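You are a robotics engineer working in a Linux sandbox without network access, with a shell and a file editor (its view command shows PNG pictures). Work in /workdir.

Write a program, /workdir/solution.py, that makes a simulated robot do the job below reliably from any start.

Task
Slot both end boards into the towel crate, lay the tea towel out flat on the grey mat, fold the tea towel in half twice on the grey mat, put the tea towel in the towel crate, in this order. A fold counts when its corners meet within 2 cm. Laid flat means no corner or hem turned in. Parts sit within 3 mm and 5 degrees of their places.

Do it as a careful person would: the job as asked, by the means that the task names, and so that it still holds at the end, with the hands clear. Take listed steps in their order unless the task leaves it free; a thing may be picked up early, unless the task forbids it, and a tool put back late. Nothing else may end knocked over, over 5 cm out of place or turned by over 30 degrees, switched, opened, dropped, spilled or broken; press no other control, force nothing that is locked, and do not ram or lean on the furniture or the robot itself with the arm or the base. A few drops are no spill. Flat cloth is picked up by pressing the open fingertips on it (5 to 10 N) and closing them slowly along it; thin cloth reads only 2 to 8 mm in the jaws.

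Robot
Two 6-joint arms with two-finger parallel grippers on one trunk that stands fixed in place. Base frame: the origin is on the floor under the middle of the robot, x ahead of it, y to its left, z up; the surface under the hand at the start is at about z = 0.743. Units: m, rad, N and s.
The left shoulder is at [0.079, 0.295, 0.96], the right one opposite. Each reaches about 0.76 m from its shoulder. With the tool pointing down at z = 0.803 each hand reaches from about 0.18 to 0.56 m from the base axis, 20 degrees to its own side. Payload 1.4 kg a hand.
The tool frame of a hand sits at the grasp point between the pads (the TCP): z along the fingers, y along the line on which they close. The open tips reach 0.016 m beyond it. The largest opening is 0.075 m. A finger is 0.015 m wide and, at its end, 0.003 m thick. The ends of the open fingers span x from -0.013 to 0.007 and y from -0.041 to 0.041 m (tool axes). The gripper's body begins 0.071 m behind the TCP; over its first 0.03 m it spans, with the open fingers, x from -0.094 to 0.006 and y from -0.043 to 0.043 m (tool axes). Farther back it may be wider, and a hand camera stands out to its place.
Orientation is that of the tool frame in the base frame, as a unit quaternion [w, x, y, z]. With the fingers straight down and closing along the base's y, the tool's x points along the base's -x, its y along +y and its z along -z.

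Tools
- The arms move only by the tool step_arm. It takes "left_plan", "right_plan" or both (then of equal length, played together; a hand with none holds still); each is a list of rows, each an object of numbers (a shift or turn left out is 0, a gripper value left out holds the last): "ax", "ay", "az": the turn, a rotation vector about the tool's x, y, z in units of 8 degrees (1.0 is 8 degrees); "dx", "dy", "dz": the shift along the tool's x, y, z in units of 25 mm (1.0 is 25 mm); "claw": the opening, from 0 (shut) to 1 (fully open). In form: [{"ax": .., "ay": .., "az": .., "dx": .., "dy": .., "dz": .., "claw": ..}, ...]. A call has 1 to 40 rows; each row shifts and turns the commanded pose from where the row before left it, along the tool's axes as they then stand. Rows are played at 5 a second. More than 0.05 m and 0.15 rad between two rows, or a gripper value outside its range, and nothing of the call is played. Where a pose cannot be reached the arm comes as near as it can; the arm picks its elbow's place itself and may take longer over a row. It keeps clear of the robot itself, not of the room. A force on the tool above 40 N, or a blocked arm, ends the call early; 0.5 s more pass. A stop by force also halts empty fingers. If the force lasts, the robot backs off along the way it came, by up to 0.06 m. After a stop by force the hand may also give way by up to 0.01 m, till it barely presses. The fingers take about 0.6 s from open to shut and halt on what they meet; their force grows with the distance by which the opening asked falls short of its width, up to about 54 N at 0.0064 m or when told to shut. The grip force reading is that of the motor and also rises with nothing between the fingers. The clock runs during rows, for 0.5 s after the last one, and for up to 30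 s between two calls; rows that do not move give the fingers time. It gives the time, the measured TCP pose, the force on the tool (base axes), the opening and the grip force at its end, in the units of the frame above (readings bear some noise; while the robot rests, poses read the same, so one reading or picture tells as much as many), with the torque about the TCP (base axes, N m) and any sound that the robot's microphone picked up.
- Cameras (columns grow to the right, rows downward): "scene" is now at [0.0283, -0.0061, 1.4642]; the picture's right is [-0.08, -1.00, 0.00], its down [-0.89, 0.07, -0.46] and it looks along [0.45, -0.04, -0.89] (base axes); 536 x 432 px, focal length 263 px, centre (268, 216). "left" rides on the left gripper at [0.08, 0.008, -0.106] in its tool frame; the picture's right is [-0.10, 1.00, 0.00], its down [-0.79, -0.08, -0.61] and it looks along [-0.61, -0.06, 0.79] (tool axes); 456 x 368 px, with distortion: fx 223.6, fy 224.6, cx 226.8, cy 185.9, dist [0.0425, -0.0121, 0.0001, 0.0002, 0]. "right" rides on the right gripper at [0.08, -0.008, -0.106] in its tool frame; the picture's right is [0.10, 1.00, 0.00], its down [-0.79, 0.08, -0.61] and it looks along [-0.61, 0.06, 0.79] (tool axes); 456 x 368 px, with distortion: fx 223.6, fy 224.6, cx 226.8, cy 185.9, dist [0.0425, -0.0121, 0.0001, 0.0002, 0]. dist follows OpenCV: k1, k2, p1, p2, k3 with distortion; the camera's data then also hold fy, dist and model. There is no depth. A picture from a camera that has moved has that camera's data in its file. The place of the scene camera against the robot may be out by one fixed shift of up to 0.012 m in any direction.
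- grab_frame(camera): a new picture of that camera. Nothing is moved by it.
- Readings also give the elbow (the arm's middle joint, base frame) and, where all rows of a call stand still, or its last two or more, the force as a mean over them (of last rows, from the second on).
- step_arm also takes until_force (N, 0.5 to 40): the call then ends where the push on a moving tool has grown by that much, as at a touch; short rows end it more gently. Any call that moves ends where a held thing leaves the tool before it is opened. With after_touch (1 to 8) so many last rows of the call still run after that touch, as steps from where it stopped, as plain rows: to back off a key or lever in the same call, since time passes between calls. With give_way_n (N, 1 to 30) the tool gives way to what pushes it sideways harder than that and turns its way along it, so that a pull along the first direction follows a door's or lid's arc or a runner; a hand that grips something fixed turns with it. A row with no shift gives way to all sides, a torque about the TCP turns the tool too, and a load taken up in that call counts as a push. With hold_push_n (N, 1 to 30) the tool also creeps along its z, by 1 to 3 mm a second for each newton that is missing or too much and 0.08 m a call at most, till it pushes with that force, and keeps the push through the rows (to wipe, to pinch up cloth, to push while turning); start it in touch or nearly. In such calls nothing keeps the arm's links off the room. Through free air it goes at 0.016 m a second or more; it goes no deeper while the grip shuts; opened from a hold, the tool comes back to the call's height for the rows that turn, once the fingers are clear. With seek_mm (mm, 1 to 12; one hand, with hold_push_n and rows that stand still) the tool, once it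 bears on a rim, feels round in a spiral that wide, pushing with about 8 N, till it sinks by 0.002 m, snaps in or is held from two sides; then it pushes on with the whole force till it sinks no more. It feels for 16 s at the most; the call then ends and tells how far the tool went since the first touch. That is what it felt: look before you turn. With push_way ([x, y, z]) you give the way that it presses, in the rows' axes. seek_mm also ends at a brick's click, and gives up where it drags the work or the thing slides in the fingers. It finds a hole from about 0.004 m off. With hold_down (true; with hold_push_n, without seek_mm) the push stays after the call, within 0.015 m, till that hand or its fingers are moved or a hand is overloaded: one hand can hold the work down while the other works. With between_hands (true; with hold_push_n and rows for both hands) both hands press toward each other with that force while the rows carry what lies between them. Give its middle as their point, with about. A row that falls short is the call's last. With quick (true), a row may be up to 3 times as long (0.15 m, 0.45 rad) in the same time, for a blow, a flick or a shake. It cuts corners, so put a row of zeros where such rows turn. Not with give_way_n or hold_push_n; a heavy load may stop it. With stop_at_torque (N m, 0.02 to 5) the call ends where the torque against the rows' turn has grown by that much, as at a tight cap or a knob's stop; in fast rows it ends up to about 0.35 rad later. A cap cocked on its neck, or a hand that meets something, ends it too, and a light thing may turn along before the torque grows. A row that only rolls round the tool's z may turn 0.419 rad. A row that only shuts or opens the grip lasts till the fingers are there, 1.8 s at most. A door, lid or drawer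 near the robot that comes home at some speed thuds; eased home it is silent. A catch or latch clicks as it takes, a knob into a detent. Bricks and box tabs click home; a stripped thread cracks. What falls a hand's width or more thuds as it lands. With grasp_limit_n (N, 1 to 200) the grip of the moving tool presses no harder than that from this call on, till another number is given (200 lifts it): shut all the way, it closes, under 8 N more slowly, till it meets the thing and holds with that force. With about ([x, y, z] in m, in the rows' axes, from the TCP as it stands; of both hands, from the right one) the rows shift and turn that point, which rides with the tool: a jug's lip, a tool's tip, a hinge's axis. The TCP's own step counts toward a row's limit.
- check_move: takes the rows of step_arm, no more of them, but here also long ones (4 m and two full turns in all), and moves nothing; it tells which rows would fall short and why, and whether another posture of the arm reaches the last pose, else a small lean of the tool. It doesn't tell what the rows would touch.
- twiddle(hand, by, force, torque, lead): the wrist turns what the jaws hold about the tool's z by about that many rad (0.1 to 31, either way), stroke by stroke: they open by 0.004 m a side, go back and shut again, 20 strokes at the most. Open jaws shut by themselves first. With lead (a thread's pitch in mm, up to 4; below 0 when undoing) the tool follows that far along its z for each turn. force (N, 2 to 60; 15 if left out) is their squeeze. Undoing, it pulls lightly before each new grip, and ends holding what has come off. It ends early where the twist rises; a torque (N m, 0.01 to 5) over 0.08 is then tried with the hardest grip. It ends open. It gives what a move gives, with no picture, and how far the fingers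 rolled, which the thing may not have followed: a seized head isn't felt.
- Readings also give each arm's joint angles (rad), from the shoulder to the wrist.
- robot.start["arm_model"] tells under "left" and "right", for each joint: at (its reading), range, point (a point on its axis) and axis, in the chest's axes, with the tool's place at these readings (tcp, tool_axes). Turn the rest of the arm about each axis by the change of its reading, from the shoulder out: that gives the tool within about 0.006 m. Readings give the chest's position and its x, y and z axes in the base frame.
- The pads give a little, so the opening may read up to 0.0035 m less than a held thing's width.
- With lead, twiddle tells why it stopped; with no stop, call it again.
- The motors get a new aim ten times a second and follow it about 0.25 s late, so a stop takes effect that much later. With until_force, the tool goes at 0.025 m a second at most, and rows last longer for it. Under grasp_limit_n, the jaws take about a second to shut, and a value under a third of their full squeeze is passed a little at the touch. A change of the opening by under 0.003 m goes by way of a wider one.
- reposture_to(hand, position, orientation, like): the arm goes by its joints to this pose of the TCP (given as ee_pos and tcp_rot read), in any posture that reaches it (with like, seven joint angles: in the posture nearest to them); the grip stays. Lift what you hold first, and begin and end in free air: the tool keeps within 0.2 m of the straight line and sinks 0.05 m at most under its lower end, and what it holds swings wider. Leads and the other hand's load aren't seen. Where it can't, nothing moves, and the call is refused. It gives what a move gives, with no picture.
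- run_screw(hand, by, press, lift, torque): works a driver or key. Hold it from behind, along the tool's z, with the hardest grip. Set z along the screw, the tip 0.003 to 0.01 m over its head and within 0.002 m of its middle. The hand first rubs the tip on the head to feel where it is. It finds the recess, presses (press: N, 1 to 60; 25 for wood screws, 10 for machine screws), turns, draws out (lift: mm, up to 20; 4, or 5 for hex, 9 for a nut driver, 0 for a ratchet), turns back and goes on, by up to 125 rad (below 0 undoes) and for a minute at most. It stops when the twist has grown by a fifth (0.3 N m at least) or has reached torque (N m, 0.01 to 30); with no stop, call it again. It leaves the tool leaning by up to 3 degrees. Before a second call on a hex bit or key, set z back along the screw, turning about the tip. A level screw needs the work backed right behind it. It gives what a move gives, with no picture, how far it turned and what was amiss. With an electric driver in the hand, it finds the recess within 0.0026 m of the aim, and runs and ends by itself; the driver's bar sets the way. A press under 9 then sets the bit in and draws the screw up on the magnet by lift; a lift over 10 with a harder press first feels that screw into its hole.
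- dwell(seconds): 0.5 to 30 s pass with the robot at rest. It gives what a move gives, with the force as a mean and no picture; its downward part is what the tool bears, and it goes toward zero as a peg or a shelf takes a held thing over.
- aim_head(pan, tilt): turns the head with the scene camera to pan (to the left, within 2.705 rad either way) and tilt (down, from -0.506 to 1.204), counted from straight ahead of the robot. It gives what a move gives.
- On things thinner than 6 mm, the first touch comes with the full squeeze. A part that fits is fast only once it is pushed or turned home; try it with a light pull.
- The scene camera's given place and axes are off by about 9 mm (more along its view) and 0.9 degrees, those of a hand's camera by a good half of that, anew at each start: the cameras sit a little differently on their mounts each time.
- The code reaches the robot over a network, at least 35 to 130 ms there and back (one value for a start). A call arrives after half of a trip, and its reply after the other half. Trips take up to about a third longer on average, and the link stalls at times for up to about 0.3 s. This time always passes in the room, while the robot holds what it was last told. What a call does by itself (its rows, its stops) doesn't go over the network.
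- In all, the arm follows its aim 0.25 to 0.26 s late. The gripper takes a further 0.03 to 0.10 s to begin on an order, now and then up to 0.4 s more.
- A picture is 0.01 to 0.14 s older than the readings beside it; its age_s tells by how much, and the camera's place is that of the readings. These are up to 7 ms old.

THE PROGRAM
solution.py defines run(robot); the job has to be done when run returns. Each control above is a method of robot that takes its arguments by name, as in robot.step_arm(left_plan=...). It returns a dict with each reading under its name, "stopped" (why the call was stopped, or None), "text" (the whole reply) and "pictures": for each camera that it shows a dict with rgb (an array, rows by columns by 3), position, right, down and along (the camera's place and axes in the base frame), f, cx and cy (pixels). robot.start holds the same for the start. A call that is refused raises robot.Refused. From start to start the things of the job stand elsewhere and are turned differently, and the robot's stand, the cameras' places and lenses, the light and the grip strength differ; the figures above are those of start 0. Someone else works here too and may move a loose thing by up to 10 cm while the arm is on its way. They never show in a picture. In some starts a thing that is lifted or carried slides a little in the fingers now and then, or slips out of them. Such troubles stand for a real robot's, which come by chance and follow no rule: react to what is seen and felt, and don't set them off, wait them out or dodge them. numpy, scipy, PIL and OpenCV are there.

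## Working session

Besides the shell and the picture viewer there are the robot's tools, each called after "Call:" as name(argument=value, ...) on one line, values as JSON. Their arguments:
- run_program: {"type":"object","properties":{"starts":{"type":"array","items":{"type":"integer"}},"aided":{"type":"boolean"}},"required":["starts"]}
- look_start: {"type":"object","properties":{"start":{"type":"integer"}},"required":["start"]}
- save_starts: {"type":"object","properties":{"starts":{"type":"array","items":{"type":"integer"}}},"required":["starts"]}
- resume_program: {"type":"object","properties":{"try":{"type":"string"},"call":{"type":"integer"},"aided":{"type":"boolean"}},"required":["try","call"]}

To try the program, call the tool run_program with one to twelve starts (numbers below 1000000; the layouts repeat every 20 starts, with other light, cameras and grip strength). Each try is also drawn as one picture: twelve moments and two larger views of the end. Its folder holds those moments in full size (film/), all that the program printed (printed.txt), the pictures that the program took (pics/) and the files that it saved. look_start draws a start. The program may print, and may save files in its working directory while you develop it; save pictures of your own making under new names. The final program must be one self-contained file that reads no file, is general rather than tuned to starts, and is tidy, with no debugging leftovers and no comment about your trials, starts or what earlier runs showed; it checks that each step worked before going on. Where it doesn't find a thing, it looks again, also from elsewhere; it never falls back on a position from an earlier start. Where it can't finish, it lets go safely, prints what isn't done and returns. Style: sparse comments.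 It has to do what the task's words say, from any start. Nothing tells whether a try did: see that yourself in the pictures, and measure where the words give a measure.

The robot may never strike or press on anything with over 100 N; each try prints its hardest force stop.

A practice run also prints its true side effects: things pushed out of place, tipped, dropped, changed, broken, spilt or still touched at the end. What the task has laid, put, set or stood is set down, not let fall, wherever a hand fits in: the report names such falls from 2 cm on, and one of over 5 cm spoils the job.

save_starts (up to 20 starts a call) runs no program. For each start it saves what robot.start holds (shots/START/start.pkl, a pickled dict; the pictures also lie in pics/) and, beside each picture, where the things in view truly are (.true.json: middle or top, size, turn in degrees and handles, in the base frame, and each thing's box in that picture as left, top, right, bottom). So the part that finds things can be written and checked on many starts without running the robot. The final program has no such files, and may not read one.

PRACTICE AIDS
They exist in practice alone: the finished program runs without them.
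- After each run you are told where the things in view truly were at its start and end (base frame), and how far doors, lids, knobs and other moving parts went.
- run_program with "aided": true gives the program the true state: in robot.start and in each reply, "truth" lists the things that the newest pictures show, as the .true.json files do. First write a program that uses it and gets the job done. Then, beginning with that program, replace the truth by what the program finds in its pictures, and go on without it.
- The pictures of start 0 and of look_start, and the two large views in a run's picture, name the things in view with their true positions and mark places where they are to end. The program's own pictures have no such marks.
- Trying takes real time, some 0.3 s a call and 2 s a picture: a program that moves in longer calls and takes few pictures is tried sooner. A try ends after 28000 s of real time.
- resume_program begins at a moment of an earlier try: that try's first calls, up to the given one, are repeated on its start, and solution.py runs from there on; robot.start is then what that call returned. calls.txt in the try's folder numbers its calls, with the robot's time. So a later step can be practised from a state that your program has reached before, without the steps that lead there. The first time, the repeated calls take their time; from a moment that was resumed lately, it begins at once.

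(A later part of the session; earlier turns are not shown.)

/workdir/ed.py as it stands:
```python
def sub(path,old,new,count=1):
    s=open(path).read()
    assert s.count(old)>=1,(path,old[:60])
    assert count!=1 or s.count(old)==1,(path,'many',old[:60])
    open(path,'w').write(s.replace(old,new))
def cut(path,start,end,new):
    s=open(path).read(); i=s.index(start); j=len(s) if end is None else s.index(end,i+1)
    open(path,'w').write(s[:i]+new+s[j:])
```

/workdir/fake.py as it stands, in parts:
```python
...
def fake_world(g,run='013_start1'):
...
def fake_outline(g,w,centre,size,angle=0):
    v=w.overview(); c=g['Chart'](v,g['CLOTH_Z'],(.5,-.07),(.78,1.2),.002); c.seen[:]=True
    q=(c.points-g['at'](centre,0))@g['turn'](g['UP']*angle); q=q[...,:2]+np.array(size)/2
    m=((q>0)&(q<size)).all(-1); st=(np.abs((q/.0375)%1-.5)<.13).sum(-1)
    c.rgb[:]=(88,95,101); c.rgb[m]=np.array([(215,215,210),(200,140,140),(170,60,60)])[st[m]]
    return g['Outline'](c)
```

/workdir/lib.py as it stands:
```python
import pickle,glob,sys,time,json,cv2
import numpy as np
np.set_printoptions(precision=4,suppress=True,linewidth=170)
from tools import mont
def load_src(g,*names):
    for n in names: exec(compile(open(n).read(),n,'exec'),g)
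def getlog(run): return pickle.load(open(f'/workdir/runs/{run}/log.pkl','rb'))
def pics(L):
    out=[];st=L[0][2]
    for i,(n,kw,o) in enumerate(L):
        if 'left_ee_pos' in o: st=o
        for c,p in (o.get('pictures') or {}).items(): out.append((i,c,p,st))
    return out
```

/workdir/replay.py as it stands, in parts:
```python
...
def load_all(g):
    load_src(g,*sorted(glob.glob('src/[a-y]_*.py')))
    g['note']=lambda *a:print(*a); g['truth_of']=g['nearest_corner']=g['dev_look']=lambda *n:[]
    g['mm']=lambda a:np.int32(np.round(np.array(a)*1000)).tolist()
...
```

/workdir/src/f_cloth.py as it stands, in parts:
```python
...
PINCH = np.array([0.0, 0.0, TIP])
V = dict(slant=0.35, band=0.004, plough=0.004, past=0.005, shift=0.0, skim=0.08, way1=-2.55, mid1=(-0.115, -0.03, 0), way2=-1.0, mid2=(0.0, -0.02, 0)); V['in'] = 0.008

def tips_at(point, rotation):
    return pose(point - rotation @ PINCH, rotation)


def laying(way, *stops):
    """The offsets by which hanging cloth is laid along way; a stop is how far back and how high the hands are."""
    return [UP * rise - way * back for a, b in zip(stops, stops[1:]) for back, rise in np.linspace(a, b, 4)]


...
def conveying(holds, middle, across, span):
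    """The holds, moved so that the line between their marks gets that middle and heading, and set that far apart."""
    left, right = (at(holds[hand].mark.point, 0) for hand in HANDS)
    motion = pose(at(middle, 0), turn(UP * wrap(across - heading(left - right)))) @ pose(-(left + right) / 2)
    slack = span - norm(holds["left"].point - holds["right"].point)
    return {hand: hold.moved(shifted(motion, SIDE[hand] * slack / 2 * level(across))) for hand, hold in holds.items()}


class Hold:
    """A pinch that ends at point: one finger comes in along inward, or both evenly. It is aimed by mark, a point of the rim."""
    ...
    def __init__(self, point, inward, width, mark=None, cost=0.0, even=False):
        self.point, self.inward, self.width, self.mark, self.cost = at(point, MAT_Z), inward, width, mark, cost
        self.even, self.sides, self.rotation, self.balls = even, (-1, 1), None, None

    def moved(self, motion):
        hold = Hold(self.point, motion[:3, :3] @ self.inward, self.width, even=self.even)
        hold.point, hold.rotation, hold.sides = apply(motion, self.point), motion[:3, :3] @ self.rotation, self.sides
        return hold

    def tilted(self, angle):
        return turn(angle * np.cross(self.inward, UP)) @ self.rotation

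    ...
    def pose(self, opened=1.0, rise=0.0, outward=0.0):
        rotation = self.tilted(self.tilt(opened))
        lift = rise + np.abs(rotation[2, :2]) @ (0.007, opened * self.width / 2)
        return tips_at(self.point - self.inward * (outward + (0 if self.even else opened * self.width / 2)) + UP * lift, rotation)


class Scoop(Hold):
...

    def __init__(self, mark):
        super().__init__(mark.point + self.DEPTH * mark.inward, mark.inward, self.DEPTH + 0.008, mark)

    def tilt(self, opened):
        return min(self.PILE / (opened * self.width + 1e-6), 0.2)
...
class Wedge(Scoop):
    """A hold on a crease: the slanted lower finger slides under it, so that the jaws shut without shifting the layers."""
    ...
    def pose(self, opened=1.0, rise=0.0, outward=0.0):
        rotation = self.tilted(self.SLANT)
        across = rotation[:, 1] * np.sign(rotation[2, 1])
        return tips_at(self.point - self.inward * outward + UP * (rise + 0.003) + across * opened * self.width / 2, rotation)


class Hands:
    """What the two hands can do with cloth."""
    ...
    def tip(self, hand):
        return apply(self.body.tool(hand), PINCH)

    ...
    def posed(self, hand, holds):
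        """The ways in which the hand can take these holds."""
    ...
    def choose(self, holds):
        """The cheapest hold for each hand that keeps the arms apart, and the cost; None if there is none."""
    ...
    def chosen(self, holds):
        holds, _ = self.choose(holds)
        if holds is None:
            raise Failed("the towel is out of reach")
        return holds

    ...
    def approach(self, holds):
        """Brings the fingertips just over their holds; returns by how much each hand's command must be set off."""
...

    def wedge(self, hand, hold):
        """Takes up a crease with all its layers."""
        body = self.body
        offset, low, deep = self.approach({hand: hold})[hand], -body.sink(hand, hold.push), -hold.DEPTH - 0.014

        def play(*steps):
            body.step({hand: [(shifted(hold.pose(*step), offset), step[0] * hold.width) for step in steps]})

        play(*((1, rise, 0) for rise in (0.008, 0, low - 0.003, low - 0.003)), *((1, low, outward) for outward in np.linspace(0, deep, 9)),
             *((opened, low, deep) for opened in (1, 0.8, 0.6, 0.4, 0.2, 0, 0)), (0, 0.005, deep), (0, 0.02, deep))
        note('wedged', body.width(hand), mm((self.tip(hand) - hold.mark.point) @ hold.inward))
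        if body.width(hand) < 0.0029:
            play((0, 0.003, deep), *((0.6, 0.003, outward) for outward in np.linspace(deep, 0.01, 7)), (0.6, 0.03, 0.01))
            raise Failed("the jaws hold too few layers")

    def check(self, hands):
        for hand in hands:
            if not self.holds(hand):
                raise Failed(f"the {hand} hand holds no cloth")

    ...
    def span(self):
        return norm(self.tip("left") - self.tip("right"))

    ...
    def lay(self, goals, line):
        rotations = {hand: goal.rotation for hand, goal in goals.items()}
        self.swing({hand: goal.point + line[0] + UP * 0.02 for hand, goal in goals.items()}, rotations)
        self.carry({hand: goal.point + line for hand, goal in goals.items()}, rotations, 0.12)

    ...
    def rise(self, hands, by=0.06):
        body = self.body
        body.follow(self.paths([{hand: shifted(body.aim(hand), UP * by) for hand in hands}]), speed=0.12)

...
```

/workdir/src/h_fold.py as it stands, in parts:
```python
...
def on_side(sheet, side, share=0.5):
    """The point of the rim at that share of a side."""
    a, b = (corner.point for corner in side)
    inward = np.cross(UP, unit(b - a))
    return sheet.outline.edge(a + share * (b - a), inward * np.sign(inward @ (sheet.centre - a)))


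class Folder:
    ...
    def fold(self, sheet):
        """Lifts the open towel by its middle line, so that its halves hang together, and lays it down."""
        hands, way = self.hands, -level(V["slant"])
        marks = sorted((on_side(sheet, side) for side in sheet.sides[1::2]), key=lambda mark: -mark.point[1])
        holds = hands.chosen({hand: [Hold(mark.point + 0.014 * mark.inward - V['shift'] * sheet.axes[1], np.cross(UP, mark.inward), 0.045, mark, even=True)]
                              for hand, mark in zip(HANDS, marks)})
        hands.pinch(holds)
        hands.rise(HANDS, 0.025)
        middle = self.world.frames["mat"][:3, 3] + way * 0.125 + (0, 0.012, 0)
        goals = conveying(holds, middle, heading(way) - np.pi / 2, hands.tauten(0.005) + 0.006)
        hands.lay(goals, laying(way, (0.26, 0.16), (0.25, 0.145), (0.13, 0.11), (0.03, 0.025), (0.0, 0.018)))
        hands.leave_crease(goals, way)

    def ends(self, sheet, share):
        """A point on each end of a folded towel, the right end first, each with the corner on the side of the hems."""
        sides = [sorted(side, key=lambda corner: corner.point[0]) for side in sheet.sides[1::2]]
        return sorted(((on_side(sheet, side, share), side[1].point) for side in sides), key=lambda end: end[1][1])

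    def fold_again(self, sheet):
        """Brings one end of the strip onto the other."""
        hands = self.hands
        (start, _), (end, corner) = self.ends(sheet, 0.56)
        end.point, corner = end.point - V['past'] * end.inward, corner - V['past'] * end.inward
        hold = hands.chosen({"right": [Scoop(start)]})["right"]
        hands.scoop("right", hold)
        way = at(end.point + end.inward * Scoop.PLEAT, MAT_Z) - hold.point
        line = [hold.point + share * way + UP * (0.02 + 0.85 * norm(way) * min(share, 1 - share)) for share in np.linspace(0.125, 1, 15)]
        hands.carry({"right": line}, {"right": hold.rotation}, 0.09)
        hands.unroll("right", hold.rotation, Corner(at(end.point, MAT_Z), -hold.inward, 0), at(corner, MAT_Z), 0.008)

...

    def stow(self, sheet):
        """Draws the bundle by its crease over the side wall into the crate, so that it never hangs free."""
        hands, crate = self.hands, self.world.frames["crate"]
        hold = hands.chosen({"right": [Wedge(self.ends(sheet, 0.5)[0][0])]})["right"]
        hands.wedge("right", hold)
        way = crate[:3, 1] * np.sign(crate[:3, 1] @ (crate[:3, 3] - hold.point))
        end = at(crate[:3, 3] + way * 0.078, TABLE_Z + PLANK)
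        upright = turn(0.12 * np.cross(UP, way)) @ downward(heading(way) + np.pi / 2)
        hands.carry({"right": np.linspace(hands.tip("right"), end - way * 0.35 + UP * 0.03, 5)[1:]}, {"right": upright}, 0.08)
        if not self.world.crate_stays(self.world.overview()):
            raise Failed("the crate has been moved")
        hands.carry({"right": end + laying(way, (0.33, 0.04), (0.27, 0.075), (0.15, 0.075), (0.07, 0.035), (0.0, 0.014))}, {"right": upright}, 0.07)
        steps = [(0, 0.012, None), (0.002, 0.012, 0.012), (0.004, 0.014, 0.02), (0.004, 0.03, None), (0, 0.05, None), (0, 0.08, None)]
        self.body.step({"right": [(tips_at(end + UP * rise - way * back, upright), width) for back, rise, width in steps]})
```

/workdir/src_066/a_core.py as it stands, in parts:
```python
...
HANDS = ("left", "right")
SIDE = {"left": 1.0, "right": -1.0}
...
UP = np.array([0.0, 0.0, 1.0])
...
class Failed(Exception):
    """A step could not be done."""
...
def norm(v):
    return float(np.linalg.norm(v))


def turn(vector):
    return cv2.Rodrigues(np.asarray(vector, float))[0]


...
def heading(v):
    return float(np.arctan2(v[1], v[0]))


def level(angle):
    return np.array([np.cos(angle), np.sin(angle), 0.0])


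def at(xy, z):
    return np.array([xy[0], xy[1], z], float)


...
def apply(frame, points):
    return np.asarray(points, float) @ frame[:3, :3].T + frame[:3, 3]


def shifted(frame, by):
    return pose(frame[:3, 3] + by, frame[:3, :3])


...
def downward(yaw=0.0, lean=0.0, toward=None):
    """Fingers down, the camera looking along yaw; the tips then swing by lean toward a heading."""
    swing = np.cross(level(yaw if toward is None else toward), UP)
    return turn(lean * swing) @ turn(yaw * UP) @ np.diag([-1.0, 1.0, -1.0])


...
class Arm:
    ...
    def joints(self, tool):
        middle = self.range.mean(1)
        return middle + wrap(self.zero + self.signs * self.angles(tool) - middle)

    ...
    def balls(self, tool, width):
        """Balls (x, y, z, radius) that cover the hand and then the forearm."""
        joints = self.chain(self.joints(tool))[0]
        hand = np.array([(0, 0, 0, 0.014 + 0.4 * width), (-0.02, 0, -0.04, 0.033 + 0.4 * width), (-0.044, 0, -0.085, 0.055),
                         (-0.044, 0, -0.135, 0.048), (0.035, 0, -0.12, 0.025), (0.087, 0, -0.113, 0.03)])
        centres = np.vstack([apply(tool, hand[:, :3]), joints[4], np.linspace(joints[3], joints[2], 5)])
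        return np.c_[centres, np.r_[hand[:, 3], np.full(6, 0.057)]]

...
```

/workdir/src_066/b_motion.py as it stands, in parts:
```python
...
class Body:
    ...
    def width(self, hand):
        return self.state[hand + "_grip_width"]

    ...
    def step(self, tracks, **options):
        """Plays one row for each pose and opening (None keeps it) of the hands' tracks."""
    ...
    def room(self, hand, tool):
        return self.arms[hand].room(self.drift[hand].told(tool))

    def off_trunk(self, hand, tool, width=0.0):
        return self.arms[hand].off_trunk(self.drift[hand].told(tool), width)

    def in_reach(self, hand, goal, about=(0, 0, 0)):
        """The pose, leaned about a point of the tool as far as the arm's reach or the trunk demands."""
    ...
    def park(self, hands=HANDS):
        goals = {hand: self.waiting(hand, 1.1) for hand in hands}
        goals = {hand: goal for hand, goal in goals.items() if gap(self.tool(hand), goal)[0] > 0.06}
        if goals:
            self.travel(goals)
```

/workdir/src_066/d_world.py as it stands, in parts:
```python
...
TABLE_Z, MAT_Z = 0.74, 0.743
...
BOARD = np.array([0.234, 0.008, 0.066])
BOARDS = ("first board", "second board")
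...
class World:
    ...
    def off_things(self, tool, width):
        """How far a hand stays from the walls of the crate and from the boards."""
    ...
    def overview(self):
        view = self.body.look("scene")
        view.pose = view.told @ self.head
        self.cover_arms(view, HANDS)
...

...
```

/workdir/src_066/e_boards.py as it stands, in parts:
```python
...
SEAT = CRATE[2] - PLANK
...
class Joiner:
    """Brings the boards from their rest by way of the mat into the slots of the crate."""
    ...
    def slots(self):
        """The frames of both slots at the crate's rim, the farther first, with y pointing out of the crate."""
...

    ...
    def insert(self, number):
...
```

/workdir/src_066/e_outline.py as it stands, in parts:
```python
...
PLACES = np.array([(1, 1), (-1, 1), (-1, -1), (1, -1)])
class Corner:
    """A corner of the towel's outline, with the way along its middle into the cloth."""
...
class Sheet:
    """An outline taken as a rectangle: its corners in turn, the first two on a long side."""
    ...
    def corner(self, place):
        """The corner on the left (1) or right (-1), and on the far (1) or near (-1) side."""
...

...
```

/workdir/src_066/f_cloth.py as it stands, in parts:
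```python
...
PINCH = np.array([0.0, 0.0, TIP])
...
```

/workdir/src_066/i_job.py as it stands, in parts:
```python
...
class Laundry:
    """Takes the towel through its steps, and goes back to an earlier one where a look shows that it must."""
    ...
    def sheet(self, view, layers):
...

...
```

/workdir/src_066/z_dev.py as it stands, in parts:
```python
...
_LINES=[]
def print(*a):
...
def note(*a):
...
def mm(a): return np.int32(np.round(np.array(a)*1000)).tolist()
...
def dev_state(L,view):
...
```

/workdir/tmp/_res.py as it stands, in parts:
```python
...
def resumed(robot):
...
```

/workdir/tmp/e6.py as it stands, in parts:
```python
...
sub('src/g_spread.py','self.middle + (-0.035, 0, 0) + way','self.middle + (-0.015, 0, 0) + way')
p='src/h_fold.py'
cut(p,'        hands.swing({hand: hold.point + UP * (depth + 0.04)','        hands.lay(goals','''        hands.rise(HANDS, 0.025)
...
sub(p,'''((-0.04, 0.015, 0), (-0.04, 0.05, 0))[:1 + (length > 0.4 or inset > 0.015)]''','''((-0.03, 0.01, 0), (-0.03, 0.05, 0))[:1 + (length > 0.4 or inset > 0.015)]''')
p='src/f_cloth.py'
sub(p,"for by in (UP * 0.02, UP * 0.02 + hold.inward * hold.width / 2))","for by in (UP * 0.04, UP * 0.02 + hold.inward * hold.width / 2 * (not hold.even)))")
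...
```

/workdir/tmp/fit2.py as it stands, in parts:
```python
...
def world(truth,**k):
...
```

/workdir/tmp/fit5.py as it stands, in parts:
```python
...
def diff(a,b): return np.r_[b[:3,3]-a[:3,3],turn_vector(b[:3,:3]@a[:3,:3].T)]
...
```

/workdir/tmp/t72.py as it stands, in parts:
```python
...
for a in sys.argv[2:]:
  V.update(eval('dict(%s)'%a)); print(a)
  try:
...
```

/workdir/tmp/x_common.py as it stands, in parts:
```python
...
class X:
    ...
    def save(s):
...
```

```bash
cd /workdir && for r in 056 057 058 059 060 061 062 063 064 065 066; do echo $r; grep -E "STATE|pinch|stroke" runs/${r}_*/out.txt | cut -c1-220; done
```

```text
056
057
[2 533s] STATE 1 0.52 [439, 444, 156, 163] lt,rt,rb-lb [[-10, -5], [-430, 12], [-434, 4]] gaps [11, 9, 434]
! [2 533s] STATE 1 0.52 [439, 444, 156, 163] lt,rt,rb-lb [[-10, -5], [-430, 12], [-434, 4]] gaps [11, 9, 434]
[7 542s] stroke right [449, -51] [-25, 12] [-25, 14, 0] 45 [4.1, 1.3, 3.2]
[14 564s] pinch {'left': ([317, 5], 65, 0.045, 0.0, 'c0:242', 0.0014)}
[21 578s] pinch {'right': ([435, -44], -116, 0.045, 0.0, 'c0:181', 0.0027)}
[36 599s] STATE 2 0.24 [224, 215, 122, 155] lt,rt,rb-lb [[-8, 26], [-6, -8], [-1, 6]] gaps [27, 15, 34]
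! [36 599s] STATE 2 0.24 [224, 215, 122, 155] lt,rt,rb-lb [[-8, 26], [-6, -8], [-1, 6]] gaps [27, 15, 34]
058
[2 533s] STATE 1 0.52 [438, 444, 156, 163] lt,rt,rb-lb [[10, 5], [-419, 17], [-423, 9]] gaps [11, 9, 434]
! [2 533s] STATE 1 0.52 [438, 444, 156, 163] lt,rt,rb-lb [[10, 5], [-419, 17], [-423, 9]] gaps [11, 9, 434]
[6 548s] pinch {'left': ([320, 3], 65, 0.045, 0.0, 'c0:241', 0.0028)}
[11 565s] pinch {'right': ([448, -50], -116, 0.055, 0.0, 'c1:182', 0.0039)}
[29 588s] STATE 2 0.27 [218, 222, 144, 131] lt,rt,rb-lb [[-19, 24], [-15, 3], [4, -17]] gaps [30, 28, 47]
! [29 588s] STATE 2 0.27 [218, 222, 144, 131] lt,rt,rb-lb [[-19, 24], [-15, 3], [4, -17]] gaps [30, 28, 47]
059
[2 533s] STATE 1 0.52 [438, 444, 156, 163] lt,rt,rb-lb [[10, 5], [-419, 17], [-423, 9]] gaps [11, 9, 434]
! [2 533s] STATE 1 0.52 [438, 444, 156, 163] lt,rt,rb-lb [[10, 5], [-419, 17], [-423, 9]] gaps [11, 9, 434]
[6 548s] pinch {'left': ([321, 3], 65, 0.045, 0.0, 'c0:241', 0.0029)}
[16 573s] pinch {'right': ([448, -50], -116, 0.05, 0.0, 'c2:180', 0.0037)}
[35 596s] STATE 2 0.26 [219, 224, 157, 130] lt,rt,rb-lb [[-10, 10], [-14, -4], [4, -13]] gaps [14, 20, 27]
! [35 596s] STATE 2 0.26 [219, 224, 157, 130] lt,rt,rb-lb [[-10, 10], [-14, -4], [4, -13]] gaps [14, 20, 27]
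060
[2 533s] STATE 1 0.52 [438, 444, 156, 163] lt,rt,rb-lb [[10, 5], [-419, 17], [-423, 9]] gaps [11, 9, 434]
! [2 533s] STATE 1 0.52 [438, 444, 156, 163] lt,rt,rb-lb [[10, 5], [-419, 17], [-423, 9]] gaps [11, 9, 434]
[7 550s] pinch {'left': ([320, 3], 65, 0.045, 0.0, 'c0:241', 0.0022)}
[12 563s] pinch {'right': ([446, -49], -116, 0.05, 0.0, 'c0:187', 0.0001)}
[17 573s] pinch {'right': ([442, -47], -116, 0.062, 0.0, 'c1:182', 0.0021)}
[35 596s] STATE 2 0.27 [203, 196, 132, 173] lt,rt,rb-lb [[-27, 124], [-23, 110], [4, 7]] gaps [127, 106, 127]
! [35 596s] STATE 2 0.27 [203, 196, 132, 173] lt,rt,rb-lb [[-27, 124], [-23, 110], [4, 7]] gaps [127, 106, 127]
061
[2 533s] STATE 1 0.52 [438, 444, 156, 163] lt,rt,rb-lb [[10, 5], [-419, 17], [-423, 9]] gaps [11, 9, 434]
! [2 533s] STATE 1 0.52 [438, 444, 156, 163] lt,rt,rb-lb [[10, 5], [-419, 17], [-423, 9]] gaps [11, 9, 434]
[8 546s] pinch {'left': ([320, 3], 65, 0.045, 0.0, 'c0:241', 0.0018)}
062
[2 533s] STATE 1 0.52 [438, 444, 156, 163] lt,rt,rb-lb [[10, 5], [-419, 17], [-423, 9]] gaps [11, 9, 434]
! [2 533s] STATE 1 0.52 [438, 444, 156, 163] lt,rt,rb-lb [[10, 5], [-419, 17], [-423, 9]] gaps [11, 9, 434]
[6 548s] pinch {'left': ([321, 3], 65, 0.045, 0.0, 'c0:240', 0.003)}
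[14 568s] pinch {'right': ([420, -37], -116, 0.065, 0.0, 'c0:155', 0.0044)}
[32 592s] STATE 2 0.26 [195, 190, 148, 178] lt,rt,rb-lb [[-3, 3], [8, -18], [29, -40]] gaps [4, 30, 53]
! [32 592s] STATE 2 0.26 [195, 190, 148, 178] lt,rt,rb-lb [[-3, 3], [8, -18], [29, -40]] gaps [4, 30, 53]
063
[2 533s] STATE 1 0.52 [438, 444, 156, 163] lt,rt,rb-lb [[10, 5], [-419, 17], [-423, 9]] gaps [11, 9, 434]
! [2 533s] STATE 1 0.52 [438, 444, 156, 163] lt,rt,rb-lb [[10, 5], [-419, 17], [-423, 9]] gaps [11, 9, 434]
[12 560s] pinch {'left': ([317, 5], 65, 0.045, 0.0, 'c0:243', 0.0026)}
[17 572s] pinch {'right': ([450, -51], -116, 0.028, 0.0, 'c0:192', 0.0019)}
[36 596s] STATE 2 0.30 [198, 214, 153, 202] lt,rt,rb-lb [[-30, 63], [-28, 53], [33, -73]] gaps [69, 139, 149]
! [36 596s] STATE 2 0.30 [198, 214, 153, 202] lt,rt,rb-lb [[-30, 63], [-28, 53], [33, -73]] gaps [69, 139, 149]
064
[2 533s] STATE 1 0.52 [438, 444, 156, 163] lt,rt,rb-lb [[10, 5], [-419, 17], [-423, 9]] gaps [11, 9, 434]
! [2 533s] STATE 1 0.52 [438, 444, 156, 163] lt,rt,rb-lb [[10, 5], [-419, 17], [-423, 9]] gaps [11, 9, 434]
[7 549s] pinch {'left': ([319, 4], 65, 0.045, 0.0, 'c0:240', 0.003)}
065
[2 533s] STATE 1 0.52 [438, 444, 156, 163] lt,rt,rb-lb [[10, 5], [-419, 17], [-423, 9]] gaps [11, 9, 434]
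! [2 533s] STATE 1 0.52 [438, 444, 156, 163] lt,rt,rb-lb [[10, 5], [-419, 17], [-423, 9]] gaps [11, 9, 434]
[7 550s] pinch {'left': ([319, 4], 65, 0.045, 0.0, 'c0:241', 0.0029)}
[13 565s] pinch {'right': ([439, -46], -116, 0.038, 0.0, 'c2:183', 0.0015)}
[30 587s] STATE 2 0.26 [207, 199, 130, 167] lt,rt,rb-lb [[-14, 9], [-5, 4], [33, -43]] gaps [16, 60, 70]
! [30 587s] STATE 2 0.26 [207, 199, 130, 167] lt,rt,rb-lb [[-14, 9], [-5, 4], [33, -43]] gaps [16, 60, 70]
066
[2 533s] STATE 1 0.52 [438, 444, 156, 163] lt,rt,rb-lb [[10, 5], [-419, 17], [-423, 9]] gaps [11, 9, 434]
! [2 533s] STATE 1 0.52 [438, 444, 156, 163] lt,rt,rb-lb [[10, 5], [-419, 17], [-423, 9]] gaps [11, 9, 434]
[7 542s] stroke right [357, -14] [-11, 5] [-10, 7, 0] 26 [3.5, 1.1, 1.8]
[22 579s] pinch {'left': ([312, 7], 65, 0.054, 0.0, 'c2:244', 0.0026)}
[38 602s] STATE 2 0.27 [194, 218, 139, 175] lt,rt,rb-lb [[-10, 73], [-9, 48], [25, -64]] gaps [74, 117, 141]
! [38 602s] STATE 2 0.27 [194, 218, 139, 175] lt,rt,rb-lb [[-10, 73], [-9, 48], [25, -64]] gaps [74, 117, 141]
```

```bash
cd /workdir && cat cr.py | head -30; ls runs/053_start1 runs/053_start1/film runs/052_start100/film; python3 - <<'EOF'
import pickle,numpy as np
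s=pickle.load(open('shots/0/start.pkl','rb'))
print(s['arm_model']['right'])
EOF
```

```text
# usage: cr.py cols scale run:i,j,k ...  (cropped montage)
from lib import *
ims=[];lab=[]
for a in sys.argv[3:]:
    run,I=a.split(':'); D={p[0]:p for p in pics(getlog(run))}
    for i in map(int,I.split(',')):
        im=D[i][2]['rgb']; ims.append(im[30:280,60:400] if D[i][1]!='scene' else im[90:340,100:440]); lab.append(run.split('start')[1]+':'+str(i))
mont(ims,'tmp/v.png',int(sys.argv[1]),float(sys.argv[2]),lab)
runs/052_start100/film:
00_0s.png
01_94s.png
02_199s.png
03_403s.png
04_533s.png
05_668s.png
06_742s.png
07_822s.png
08_876s.png
09_946s.png
10_1001s.png
11_1056s.png

runs/053_start1:
calls.txt
cals.pkl
film
film.png
log.pkl
out.txt
pics
printed.txt
solution.py

runs/053_start1/film:
00_489s.png
01_489s.png
02_490s.png
03_518s.png
04_527s.png
05_539s.png
06_542s.png
07_546s.png
08_548s.png
09_550s.png
10_557s.png
11_557s.png
{'at': [0.71105, 0.17994, 0.0, 1.50884, 1.45962, 1.56661, 0.70965], 'range': [[-2.58309, 3.01942], [-1.53589, 2.05949], [0.0, 0.0], [0.03491, 3.05433], [-1.53589, 1.53589], [0.03491, 3.10669], [-2.05949, 2.05949]], 'point': [[0.06, -0.3, -0.0409], [0.0751, -0.2869, 0.0], [0.0751, -0.2869, 0.0], [0.1109, -0.2561, 0.2597], [0.3006, -0.0927, 0.2905], [0.3302, -0.0673, 0.2162], [0.3, -0.0931, 0.1812]], 'axis': [[0.0, 0.0, 1.0], [-0.6527, 0.7576, 0.0], [0.0, 0.0, 0.0], [-0.6527, 0.7576, 0.0], [-0.6527, 0.7576, 0.0], [-0.7576, -0.6526, 0.0069], [-0.008, -0.0014, -1.0]], 'slides': [False, False, False, False, False, False, False], 'tcp': [0.2549, -0.0933, 0.0505], 'tool_axes': [[-1.0, -0.0014, 0.008], [-0.0014, 1.0, -0.0014], [-0.008, -0.0014, -1.0]]}
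```

```bash
cd /workdir && ls runs/043_start1/film runs/044_start1/film | head -40; python3 - <<'EOF'
from PIL import Image
import glob
fs=sorted(glob.glob('runs/053_start1/film/*.png'))
ims=[Image.open(fs[i]) for i in (4,6,7,9)]
print(ims[0].size)
W,H=ims[0].size
m=Image.new('RGB',(2*W,2*H))
for i,im in enumerate(ims): m.paste(im,((i%2)*W,(i//2)*H))
m.thumbnail((1400,1100)); m.save('tmp/v.png')
EOF
```

```text
runs/044_start1/film:
00_489s.png
01_515s.png
02_515s.png
03_543s.png
04_574s.png
05_608s.png
06_608s.png
07_632s.png
08_633s.png
09_664s.png
10_664s.png
11_667s.png
(640, 400)ls: cannot access 'runs/043_start1/film': No such file or directory
```

View /workdir/tmp/v.png

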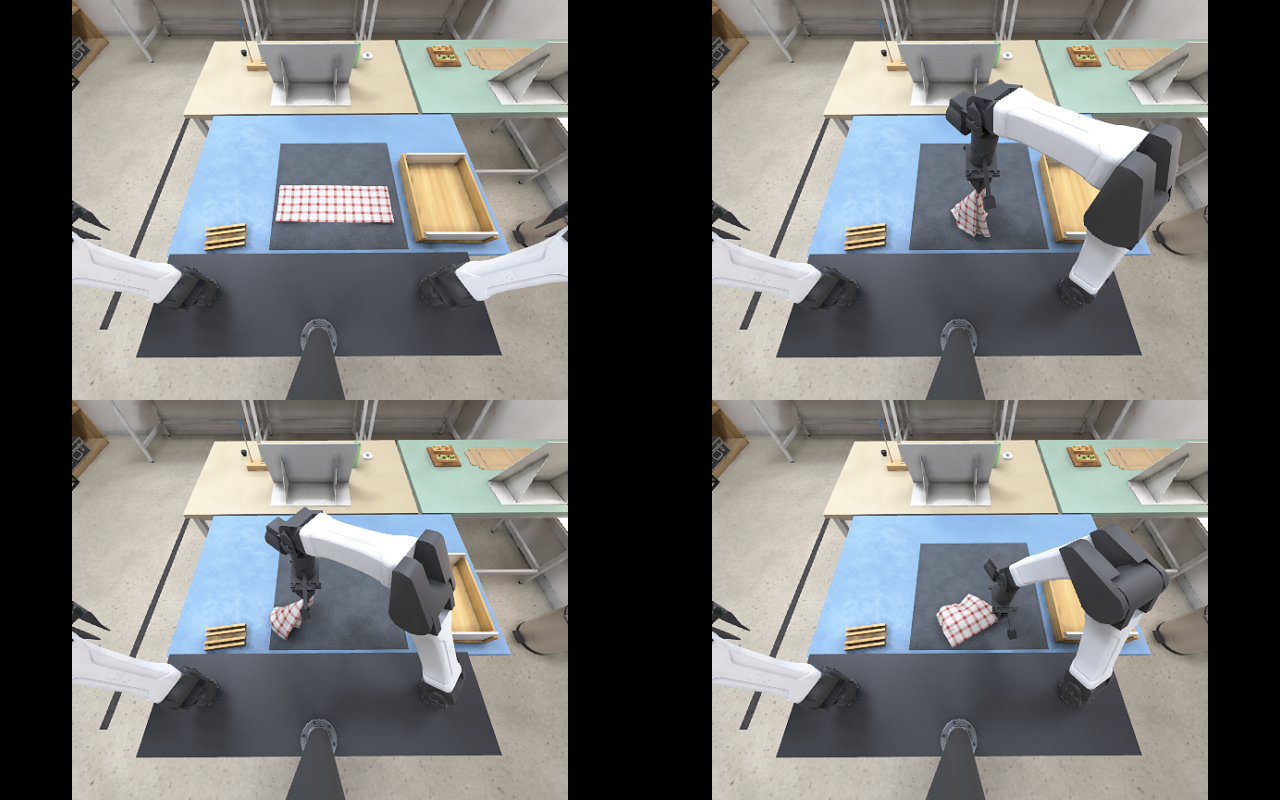

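```bash
cd /workdir && grep -n "def off_things" -A22 src/d_world.py; cat > tmp/t74.py <<'EOF'
from fake import *
load_all(globals()); note=lambda *a:None
L,b,w,goto,R=fake_world(globals(),sys.argv[1]); m=w.frames['mat'][:3,3]; J=Joiner(w)
for p,s in zip(BOARDS,J.slots()): w.frames[p]=shifted(s,UP*(BOARD[2]/2-SEAT))
A=b.arms['right']
def tool(p,yaw,dip,roll,width=0):
    R=downward(yaw,np.pi/2-dip)@turn(UP*roll)
    across=R[:,1]*np.sign(R[2,1])
    return tips_at(p+across*width/2,R)
for dip in (.35,.5,.7):
 for th in (0,.2,.35):
  for cx in (-.03,0,.03,.06):
    a=level(th); l=level(th+np.pi/2); c=at(m+(cx,0,0),MAT_Z)
    out=[]
    for s in (1,-1):
      P=[(tool(c-.2*l+a*d,th,dip,s*np.pi/2,wd),wd) for d,wd in ((-.015,.05),(.07,.05))]
      P+=[(tool(c+.2*l*(2*u-1)+a*.07+UP*(.02+.36*min(u,1-u)),th,dip,s*np.pi/2-np.pi*u),0) for u in np.linspace(0,1,9)]
      P+=[(tool(c+.2*l+a*d,th,dip,-s*np.pi/2,wd),wd) for d,wd in ((.07,.05),(-.015,.05))]
      J_=np.array([A.joints(t) for t,_ in P])
      out.append('room %s trunk %s things %d jump %.1f low %d'%(np.round([min(A.room(t) for t,_ in Q) for Q in (P[:2],P[2:-2],P[-2:])],2),mm([min(A.off_trunk(t,wd) for t,wd in Q) for Q in (P[:2],P[2:-2],P[-2:])]) if 'mm' in globals() else [int(1000*min(A.off_trunk(t,wd) for t,wd in Q)) for Q in (P[:2],P[2:-2],P[-2:])],1000*min(w.off_things(t,wd) for t,wd in P),np.abs(np.diff(J_,axis=0)).max(),1000*min((A.balls(t,wd)[2:,2]-A.balls(t,wd)[2:,3]).min()-MAT_Z for t,wd in P)))
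    print(dip,th,cx,*[o for o in out if 'jump 0' in o or 'jump 1' in o] or out,sep=' | ')
EOF
./py tmp/t74.py 018_start1
```

```text
226:    def off_things(self, tool, width):
227-        """How far a hand stays from the walls of the crate and from the boards."""
228-        points = apply(tool, hand_outline(width))
229-        gaps = []
230-        for box in self.boxes:
231-            if box.part in self.frames and box.half[2] > 0.005 and not box.fine:
232-                beyond = np.abs(apply(inverse(self.frames[box.part]), points) - box.centre) - box.half
233-                gaps.append((np.linalg.norm(np.maximum(beyond, 0), axis=1) + np.minimum(beyond.max(1), 0)).min())
234-        return min(gaps)
235-
236-    def within(self, part, points, half):
237-        return (np.abs(apply(inverse(self.frames[part]), points)[..., :2]) < half).all(-1)
238-
239-    def balance(self, view):
240-        """Takes the colour cast out of a picture by the mat and the table in it."""
241-        pixels = np.stack(np.meshgrid(*(np.arange(2, n, 6) for n in view.rgb.shape[1::-1])), -1).reshape(-1, 2)
242-        pixels = pixels[view.hidden[pixels[:, 1], pixels[:, 0]] == 0]
243-        points = view.on_level(pixels, TABLE_Z)
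244-        expected = np.where(self.within("mat", points, MAT / 2)[:, None], COLOURS["mat"], COLOURS["table"])
245-        gains = np.log(expected / (view.smooth[pixels[:, 1], pixels[:, 0]] + 1))[self.within("table", points, TABLE / 2)]
246-        gain = np.zeros(3)
247-        for radius in (0.4, 0.2, 0.12):
248-            near = np.abs(gains - gain).max(1, initial=0) < radius
0.35 | 0 | -0.03 | room [-0.6  -0.16  0.35] trunk [-29, 1, -36] things -3 jump 0.5 low 0
0.35 | 0 | 0 | room [-0.4  -0.03  0.26] trunk [-7, 14, -21] things -3 jump 0.5 low 0
0.35 | 0 | 0.03 | room [-0.24  0.09  0.12] trunk [21, 26, -7] things -3 jump 0.5 low 0
0.35 | 0 | 0.06 | room [-0.09 -0.   -0.  ] trunk [50, 35, 7] things -3 jump 0.7 low 0
0.35 | 0.2 | -0.03 | room [-0.23  0.07  0.56] trunk [15, -18, -45] things -2 jump 0.3 low 0
0.35 | 0.2 | 0 | room [-0.09  0.19  0.52] trunk [43, -4, -40] things -2 jump 0.3 low 0
0.35 | 0.2 | 0.03 | room [0.04 0.3  0.45] trunk [73, 10, -24] things -2 jump 0.4 low 0
0.35 | 0.2 | 0.06 | room [0.15 0.39 0.36] trunk [102, 23, -10] things -2 jump 0.4 low 0
0.35 | 0.35 | -0.03 | room [0.02 0.25 0.65] trunk [57, -31, -45] things -1 jump 0.3 low 0
0.35 | 0.35 | 0 | room [0.13 0.35 0.66] trunk [86, -16, -45] things -1 jump 0.3 low 0
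0.35 | 0.35 | 0.03 | room [0.24 0.46 0.61] trunk [116, -1, -34] things -1 jump 0.4 low 0
0.35 | 0.35 | 0.06 | room [0.35 0.56 0.55] trunk [145, 13, -19] things -1 jump 0.4 low 0
0.5 | 0 | -0.03 | room [-0.19  0.17  0.28] trunk [10, 4, -30] things -3 jump 0.4 low 13
0.5 | 0 | 0 | room [-0.02  0.21  0.16] trunk [29, 18, -16] things -3 jump 0.5 low 13
0.5 | 0 | 0.03 | room [ 0.13  0.03 -0.  ] trunk [53, 30, -2] things -3 jump 0.6 low 13
0.5 | 0 | 0.06 | room [ 0.25 -0.   -0.  ] trunk [79, 39, 12] things -3 jump 0.5 low 13
0.5 | 0.2 | -0.03 | room [0.13 0.39 0.52] trunk [48, -16, -45] things -3 jump 0.3 low 13
0.5 | 0.2 | 0 | room [0.25 0.49 0.46] trunk [73, -2, -36] things -3 jump 0.3 low 13
0.5 | 0.2 | 0.03 | room [0.36 0.43 0.39] trunk [101, 12, -21] things -3 jump 0.4 low 13
0.5 | 0.2 | 0.06 | room [0.47 0.34 0.29] trunk [129, 25, -7] things -3 jump 0.5 low 13
0.5 | 0.35 | -0.03 | room [0.36 0.55 0.67] trunk [87, -30, -45] things -2 jump 0.3 low 13
0.5 | 0.35 | 0 | room [0.46 0.65 0.62] trunk [114, -15, -39] things -2 jump 0.3 low 13
0.5 | 0.35 | 0.03 | room [0.56 0.6  0.56] trunk [142, -1, -30] things -2 jump 0.4 low 13
0.5 | 0.35 | 0.06 | room [0.65 0.54 0.5 ] trunk [170, 13, -16] things -2 jump 0.4 low 13
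0.7 | 0 | -0.03 | room [0.24 0.16 0.07] trunk [61, 13, -19] things -3 jump 0.5 low 29
0.7 | 0 | 0 | room [ 0.36 -0.   -0.  ] trunk [80, 26, -5] things -3 jump 0.6 low 29
0.7 | 0 | 0.03 | room [ 0.49 -0.   -0.  ] trunk [102, 36, 9] things -3 jump 0.4 low 29
0.7 | 0 | 0.06 | room [ 0.5 -0.  -0. ] trunk [127, 45, 23] things -3 jump 0.5 low 29
0.7 | 0.2 | -0.03 | room [0.46 0.46 0.41] trunk [97, -10, -42] things -3 jump 0.4 low 29
0.7 | 0.2 | 0 | room [0.59 0.39 0.33] trunk [121, 5, -27] things -3 jump 0.4 low 29
0.7 | 0.2 | 0.03 | room [0.64 0.31 0.23] trunk [147, 19, -13] things -3 jump 0.5 low 29
0.7 | 0.2 | 0.06 | room [0.64 0.18 0.04] trunk [174, 32, 2] things -3 jump 0.7 low 29
0.7 | 0.35 | -0.03 | room [0.64 0.62 0.57] trunk [133, -24, -42] things -3 jump 0.4 low 29
0.7 | 0.35 | 0 | room [0.73 0.57 0.52] trunk [159, -10, -29] things -3 jump 0.4 low 29
0.7 | 0.35 | 0.03 | room [0.73 0.51 0.45] trunk [186, 4, -20] things -3 jump 0.4 low 29
0.7 | 0.35 | 0.06 | room [0.68 0.43 0.36] trunk [208, 19, -8] things -3 jump 0.5 low 29
```

```bash
cd /workdir && cat > tmp/t75.py <<'EOF'
from fake import *
load_all(globals()); note=lambda *a:None
L,b,w,goto,R=fake_world(globals(),sys.argv[1]); m=w.frames['mat'][:3,3]; J=Joiner(w)
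for p,s in zip(BOARDS,J.slots()): w.frames[p]=shifted(s,UP*(BOARD[2]/2-SEAT))
H=Hands(w); b.park()
for th in (0,.2,.35):
  for back in (.125,.08,.04,0):
    a=level(th); l=level(th+np.pi/2); c=at(m-back*a+(0,.012,0),MAT_Z)
    out=[]
    for h,d in (('left',.195),('right',.025)):
      W=Wedge(Corner(c+l*d,a,0)); W.sides=(-1,1); out.append([W])
    able={h:H.posed(h,v) for h,v in zip(HANDS,out)}
    s={h:[(o.sides[0],round(np.degrees(np.arcsin(o.rotation[:,2]@l)))) for o in v if abs(o.rotation[:,2]@l)<.1] for h,v in able.items()}
    hs,cost=H.choose(able) if all(able.values()) else (None,0)
    e=c+l*.19+a*.075; t=b.in_reach('right',tips_at(e,downward(th)),PINCH)
    print(th,back,s,hs and [(o.sides[0],round(np.degrees(np.arcsin(o.rotation[:,2]@l)))) for o in hs.values()],round(cost,2),'unroll lean',round(np.degrees(np.arccos(-t[2,2]))))
EOF
./py tmp/t75.py 018_start1; cat tmp/x10.py; cat mkres; ls tmp/x*.py
```

```text
0 0.125 {'left': [(-1, 0), (-1, -5)], 'right': []} [(-1, -10), (1, 25)] 5.43 unroll lean 14
0 0.08 {'left': [(-1, 5), (-1, 0), (-1, -5), (1, -5)], 'right': [(1, 5)]} [(-1, -15), (1, 15)] 5.06 unroll lean 20
0 0.04 {'left': [(-1, 5), (-1, 0), (-1, -5), (1, -5), (1, 0)], 'right': [(1, -5), (1, 0), (1, 5)]} [(-1, -15), (1, 15)] 5.16 unroll lean 26
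0 0 {'left': [(-1, 5), (-1, 0), (-1, -5), (1, -5), (1, 0), (1, 5)], 'right': [(1, -5), (1, 0), (1, 5)]} [(-1, -15), (1, 15)] 5.37 unroll lean 34
0.2 0.125 {'left': [], 'right': [(-1, 5)]} None 0 unroll lean 6
0.2 0.08 {'left': [], 'right': [(-1, 5), (-1, 0), (1, -5), (1, 0), (1, 5)]} [(-1, -15), (1, 20)] 4.94 unroll lean 14
0.2 0.04 {'left': [(-1, 5), (-1, 0), (-1, -5)], 'right': [(-1, 5), (-1, 0), (-1, -5), (1, -5), (1, 0), (1, 5)]} [(-1, -15), (1, 15)] 5.09 unroll lean 22
0.2 0 {'left': [(-1, 5), (-1, 0), (-1, -5)], 'right': [(-1, 5), (-1, 0), (-1, -5), (1, -5), (1, 0), (1, 5)]} [(-1, -15), (1, 15)] 5.26 unroll lean 30
0.35 0.125 {'left': [], 'right': [(-1, 5), (-1, 0), (-1, -5), (1, 0), (1, 5)]} None 0 unroll lean 2
0.35 0.08 {'left': [], 'right': [(-1, 5), (-1, 0), (-1, -5), (1, -5), (1, 0), (1, 5)]} None 0 unroll lean 10
0.35 0.04 {'left': [], 'right': [(-1, 5), (-1, 0), (-1, -5), (1, -5), (1, 0), (1, 5)]} [(-1, -25), (1, 10)] 4.91 unroll lean 18
0.35 0 {'left': [(-1, 5), (-1, 0), (-1, -5)], 'right': [(-1, 5), (-1, 0), (-1, -5), (1, -5), (1, 0), (1, 5)]} [(-1, -15), (1, 15)] 4.9 unroll lean 26

_RNG=[]
def dev_pick():
    if not _RNG: _RNG.append(np.random.default_rng(seed()))
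    pick=lambda *a:float(_RNG[0].choice(a))
    V.update(plough=pick(.003,.006),shift=pick(.006,.010))
#!/usr/bin/env python3
# usage: mkres tmp/xN.py run:call ...   (embeds the calibrations of those moments)
import sys,pickle,subprocess,numpy as np
def L(x):
    if isinstance(x,dict): return {k:L(v) for k,v in x.items()}
    if isinstance(x,(tuple,list)): return [L(v) for v in x]
    return x.tolist() if isinstance(x,np.ndarray) else x
out=[]
for a in sys.argv[2:]:
    r,n=a.split(':'); n=int(n); C=pickle.load(open(f'runs/{r}/cals.pkl','rb')); log=pickle.load(open(f'runs/{r}/log.pkl','rb'))
    st=[o for _,_,o in log[:n+1] if 'left_ee_pos' in o][-1]
    out.append((st['time'],L(C[n]),{k:L(v) for k,v in st.items() if k not in('pictures','truth','text','arm_model')}))
open('tmp/_res.py','w').write('\n_RES='+repr(out)+'''
def resumed(robot):
    st=robot.dwell(seconds=.5)
    for k,v in st.items(): robot.start.setdefault(k,v)
    _,c,_=min(_RES,key=lambda r:abs(r[0]-st['time']))
    b=Body(robot); b.state=st; w=World(b); restore(w,c); return b,w
''')
subprocess.run(['./mkall','tmp/_res.py',sys.argv[1]])
tmp/x1.py
tmp/x10.py
tmp/x10b.py
tmp/x11.py
tmp/x12.py
tmp/x13.py
tmp/x2.py
tmp/x3.py
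tmp/x4.py
tmp/x5.py
tmp/x6.py
tmp/x7.py
tmp/x8.py
tmp/x9.py
tmp/x_common.py
```

```bash
cd /workdir && cat > tmp/e.py <<'EOF'
from ed import *
F='src/f_cloth.py'; Hf='src/h_fold.py'
sub(F,"V = dict(slant=0.35, band=0.004, plough=0.004, past=0.005, shift=0.0,","V = dict(slant=0.15, back=0.06, share=0.5, band=0.004, plough=0.004, past=0.0, shift=0.008,")
sub(F,'''    def __init__(self, mark):
        Hold.__init__(self, mark.point - 0.012 * mark.inward, mark.inward, 0.05, mark)
        self.sides = (-1,)
''','''    def __init__(self, mark, sides=(-1, 1), askew=0.0):
        inward = turn(UP * askew) @ mark.inward
        Hold.__init__(self, mark.point - 0.012 * inward, inward, 0.05, mark, abs(askew))
        self.sides = sides
''')
cut(F,'    def wedge(self','    def check(self','''    def wedge(self, holds):
        """Takes up creases with all their layers."""
        body, offsets, deep = self.body, self.approach(holds), -Wedge.DEPTH - 0.014

        def play(*steps):
            body.step({hand: [(shifted(hold.pose(*step), offsets[hand]), step[0] * hold.width) for step in steps] for hand, hold in holds.items()})

        play(*((1, rise, 0) for rise in (0.008, 0, -0.006, -0.006)), *((1, -0.003, outward) for outward in np.linspace(0, deep, 9)),
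             *((opened, -0.003, deep) for opened in (1, 0.8, 0.6, 0.4, 0.2, 0, 0)), (0, 0.005, deep), (0, 0.02, deep))
        note('wedged', *[(body.width(hand), mm((self.tip(hand) - hold.mark.point) @ hold.inward)) for hand, hold in holds.items()])
        if min(map(body.width, holds)) < 0.0029:
            play((0, 0.003, deep), *((0.6, 0.003, outward) for outward in np.linspace(deep, 0.01, 7)), (0.6, 0.03, 0.01))
            raise Failed("the jaws hold too few layers")

''')
sub(Hf,'way * 0.125 +',"way * V['back'] +")
sub(Hf,'(0.26, 0.16), (0.25, 0.145)','(0.28, 0.16), (0.27, 0.145)')
sub(Hf,'self.ends(sheet, 0.56)',"self.ends(sheet, V['share'])")
sub(Hf,'''Wedge(self.ends(sheet, 0.5)[0][0])]})["right"]
        hands.wedge("right", hold)''','''Wedge(self.ends(sheet, 0.5)[0][0], (-1,))]})["right"]
        hands.wedge({"right": hold})''')
sub(Hf,'    def stow(self, sheet):','''    def settle(self, sheet):
        """Lifts the bundle by both ends of its doubled crease, so that its layers hang straight, and lays it down anew."""
        hands, way = self.hands, -level(V["slant"])
        side = [sheet.corner(place) for place in PLACES[:1:-1]]
        holds = hands.chosen({hand: [Wedge(on_side(sheet, side, 0.5 - 0.41 * SIDE[hand]), askew=-SIDE[hand] * askew) for askew in (0, 0.15, 0.3)]
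                              for hand in HANDS})
        hands.wedge(holds)
        dev_look(self.world, 'wedged', V.get('cam'))
        middle = self.world.frames["mat"][:3, 3] + way * V['back'] + (0, 0.04, 0)
        goals = conveying(holds, middle, heading(way) - np.pi / 2, norm(holds["left"].point - holds["right"].point) + 0.004)
        starts = {hand: copy.copy(goal) for hand, goal in goals.items()}
        for goal in starts.values():
            goal.point, goal.rotation = goal.point + goal.inward * 0.05, goal.tilted(Wedge.SLANT)
        hands.rise(HANDS, 0.15)
        dev_look(self.world, 'up', V.get('cam'))
        hands.lay(starts, laying(way, (0.23, 0.13), (0.22, 0.11), (0.1, 0.08), (0.03, 0.025), (0.0, 0.015)))
        steps = [(0, 0.004, -0.05), (0.3, 0.002, -0.05), *((0.6, 0.002, outward) for outward in np.linspace(-0.05, 0.01, 7)), (0.6, 0.03, 0.015)]
        self.body.step({hand: [(goal.pose(*step), step[0] * goal.width) for step in steps] for hand, goal in goals.items()})

    def stow(self, sheet):''')
cut(F,'    def moved(self','    def tilted(self','''    def moved(self, motion):
        hold = copy.copy(self)
        hold.point, hold.inward, hold.rotation = apply(motion, self.point), motion[:3, :3] @ self.inward, motion[:3, :3] @ self.rotation
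        hold.mark, hold.balls, hold.cost = None, None, 0.0
        return hold

''')
EOF
python3 -c "import sys;sys.path.insert(0,'.');exec(open('tmp/e.py').read())"; grep -n "def check" src/f_cloth.py; grep -n "def tilted" src/f_cloth.py
cat > tmp/t76.py <<'EOF'
from fake import *
load_all(globals()); note=lambda *a:None; towel_truth=lambda w:(np.zeros((4,3)),0); nearest_corner=lambda *a:''
L,b,w,goto,R=fake_world(globals(),sys.argv[1]); m=w.frames['mat'][:3,3]; J=Joiner(w)
for p,s in zip(BOARDS,J.slots()): w.frames[p]=shifted(s,UP*(BOARD[2]/2-SEAT))
La=Laundry(w,J); H,S,F=La.hands,La.spreader,La.folder; H.aim=lambda *a:None; H.tauten=lambda *a:H.span(); H.scoop=H.gather
fo=lambda c,*a:Sheet(fake_outline(globals(),w,m[:2]+c[:2],*a))
def dev_look(w,t,*a): pass
for a in sys.argv[2:]:
    V.update(eval('dict(%s)'%a)); print(a); th=V['slant']; A=level(th); l=level(th+np.pi/2); c=A*(.077-V['back'])+(0,.012,0); R.held=.003
    b.park(); F.fold(fo((0,.01),(.308,.438))); b.park(); print('again'); F.fold_again(fo(c,(.154,.438),th)); b.park(); print('settle'); F.settle(fo(c+.11*l,(.154,.219),th)); b.park(); print('stow'); F.stow(fo(c+(0,.028,0),(.154,.219),th))
EOF
./py tmp/t76.py 018_start1 'slant=.15'
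cat > tmp/x14.py <<'EOF'

def run(robot):
    b,w=resumed(robot); J=Joiner(w); La=Laundry(w,J); H=La.hands; F=La.folder; _IDX[:]=[1,2,3,0]; V['cam']='scene'
    def state(done):
        La.done=done; b.park(); v=w.overview(); dev_state(La,v); done and print('!',_LINES[-1]); return La.sheet(v,2*done or 1)
    F.fold(state(0)); F.fold_again(state(1)); F.settle(state(2)); F.settle(state(2)); F.stow(state(2)); state(3)
EOF
./mkres tmp/x14.py 018_start1:257
```

```text
286:    def check(self, hands):
47:    def tilted(self, angle):
slant=.15
again
settle
  tight settle <module> left [0.346 0.039 0.781] [ 0.676 -0.004  0.305]
  tight settle <module> left [0.342 0.039 0.809] [ 0.67  -0.006  0.305]
stow
```

Call:
resume_program(try="018_start1", call=257, aided=true)

```text
start 1: the program ran to its end; ended at 570 s after 38 calls; force stops 1, the hardest at 40 N; side effects: none; picture: runs/067_start1/film.png
truly, at the start (base frame, m): end board middle [0.223, 0.329, 0.778], turned -82.0 degrees; end board middle [0.273, 0.336, 0.778], turned -82.0 degrees; tea towel middle [0.498, 0.309, 0.759], its own corners [[0.451, 0.386, 0.741], [0.403, 0.274, 0.741], [0.595, 0.3, 0.741], [0.554, 0.376, 0.741]], 24% lying open; grey mat top [0.445, -0.07, 0.743], turned -90.0 degrees; towel crate top [0.405, -0.465, 0.748], turned -90.0 degrees; board rest middle [0.248, 0.332, 0.75], turned -82.0 degrees
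truly, at the end (base frame, m): end board middle [0.234, -0.469, 0.781], turned 90.0 degrees; end board middle [0.564, -0.473, 0.781], turned -90.0 degrees; tea towel middle [0.436, 0.052, 0.747], its own corners [[0.489, 0.166, 0.748], [0.492, 0.165, 0.75], [0.498, 0.171, 0.752], [0.497, 0.155, 0.754]], 27% lying open; grey mat top [0.445, -0.07, 0.743], turned -90.0 degrees; board rest middle [0.247, 0.332, 0.75], turned -82.0 degrees; towel crate middle [0.4, -0.47, 0.77], turned -91.0 degrees
! [18 527s] STATE 1 0.52 [441, 433, 164, 158] lt,rt,rb-lb [[-1, 3], [-435, 8], [-434, 4]] gaps [3, 4, 435]
! [33 560s] STATE 2 0.27 [208, 221, 169, 164] lt,rt,rb-lb [[-1, 3], [4, 10], [-12, 6]] gaps [3, 16, 16]
CRASH ^^^^^^^^^^^^^^^^^^^^^^^^^^^^^^^^^^
  File "solution.py", line 1731, in play
    body.step({hand: [(shifted(hold.pose(*step), offsets[hand]), step[0] * hold.width) for step in steps] for hand, hold in holds.items()})
    ~~~~~~~~~^^^^^^^^^^^^^^^^^^^^^^^^^^^^^^^^^^^^^^^^^^^^^^^^^^^^^^^^^^^^^^^^^^^^^^^^^^^^^^^^^^^^^^^^^^^^^^^^^^^^^^^^^^^^^^^^^^^^^^^^^^^^^^
  File "solution.py", line 368, in step
    raise Halted(reason)
<run_path>.Halted: stopped in row 9 (left hand): the force on the tool passed its limit at 40 N (the readings are from after the stop); the commanded pose is now the measured one

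wall 105 cpu 4
```

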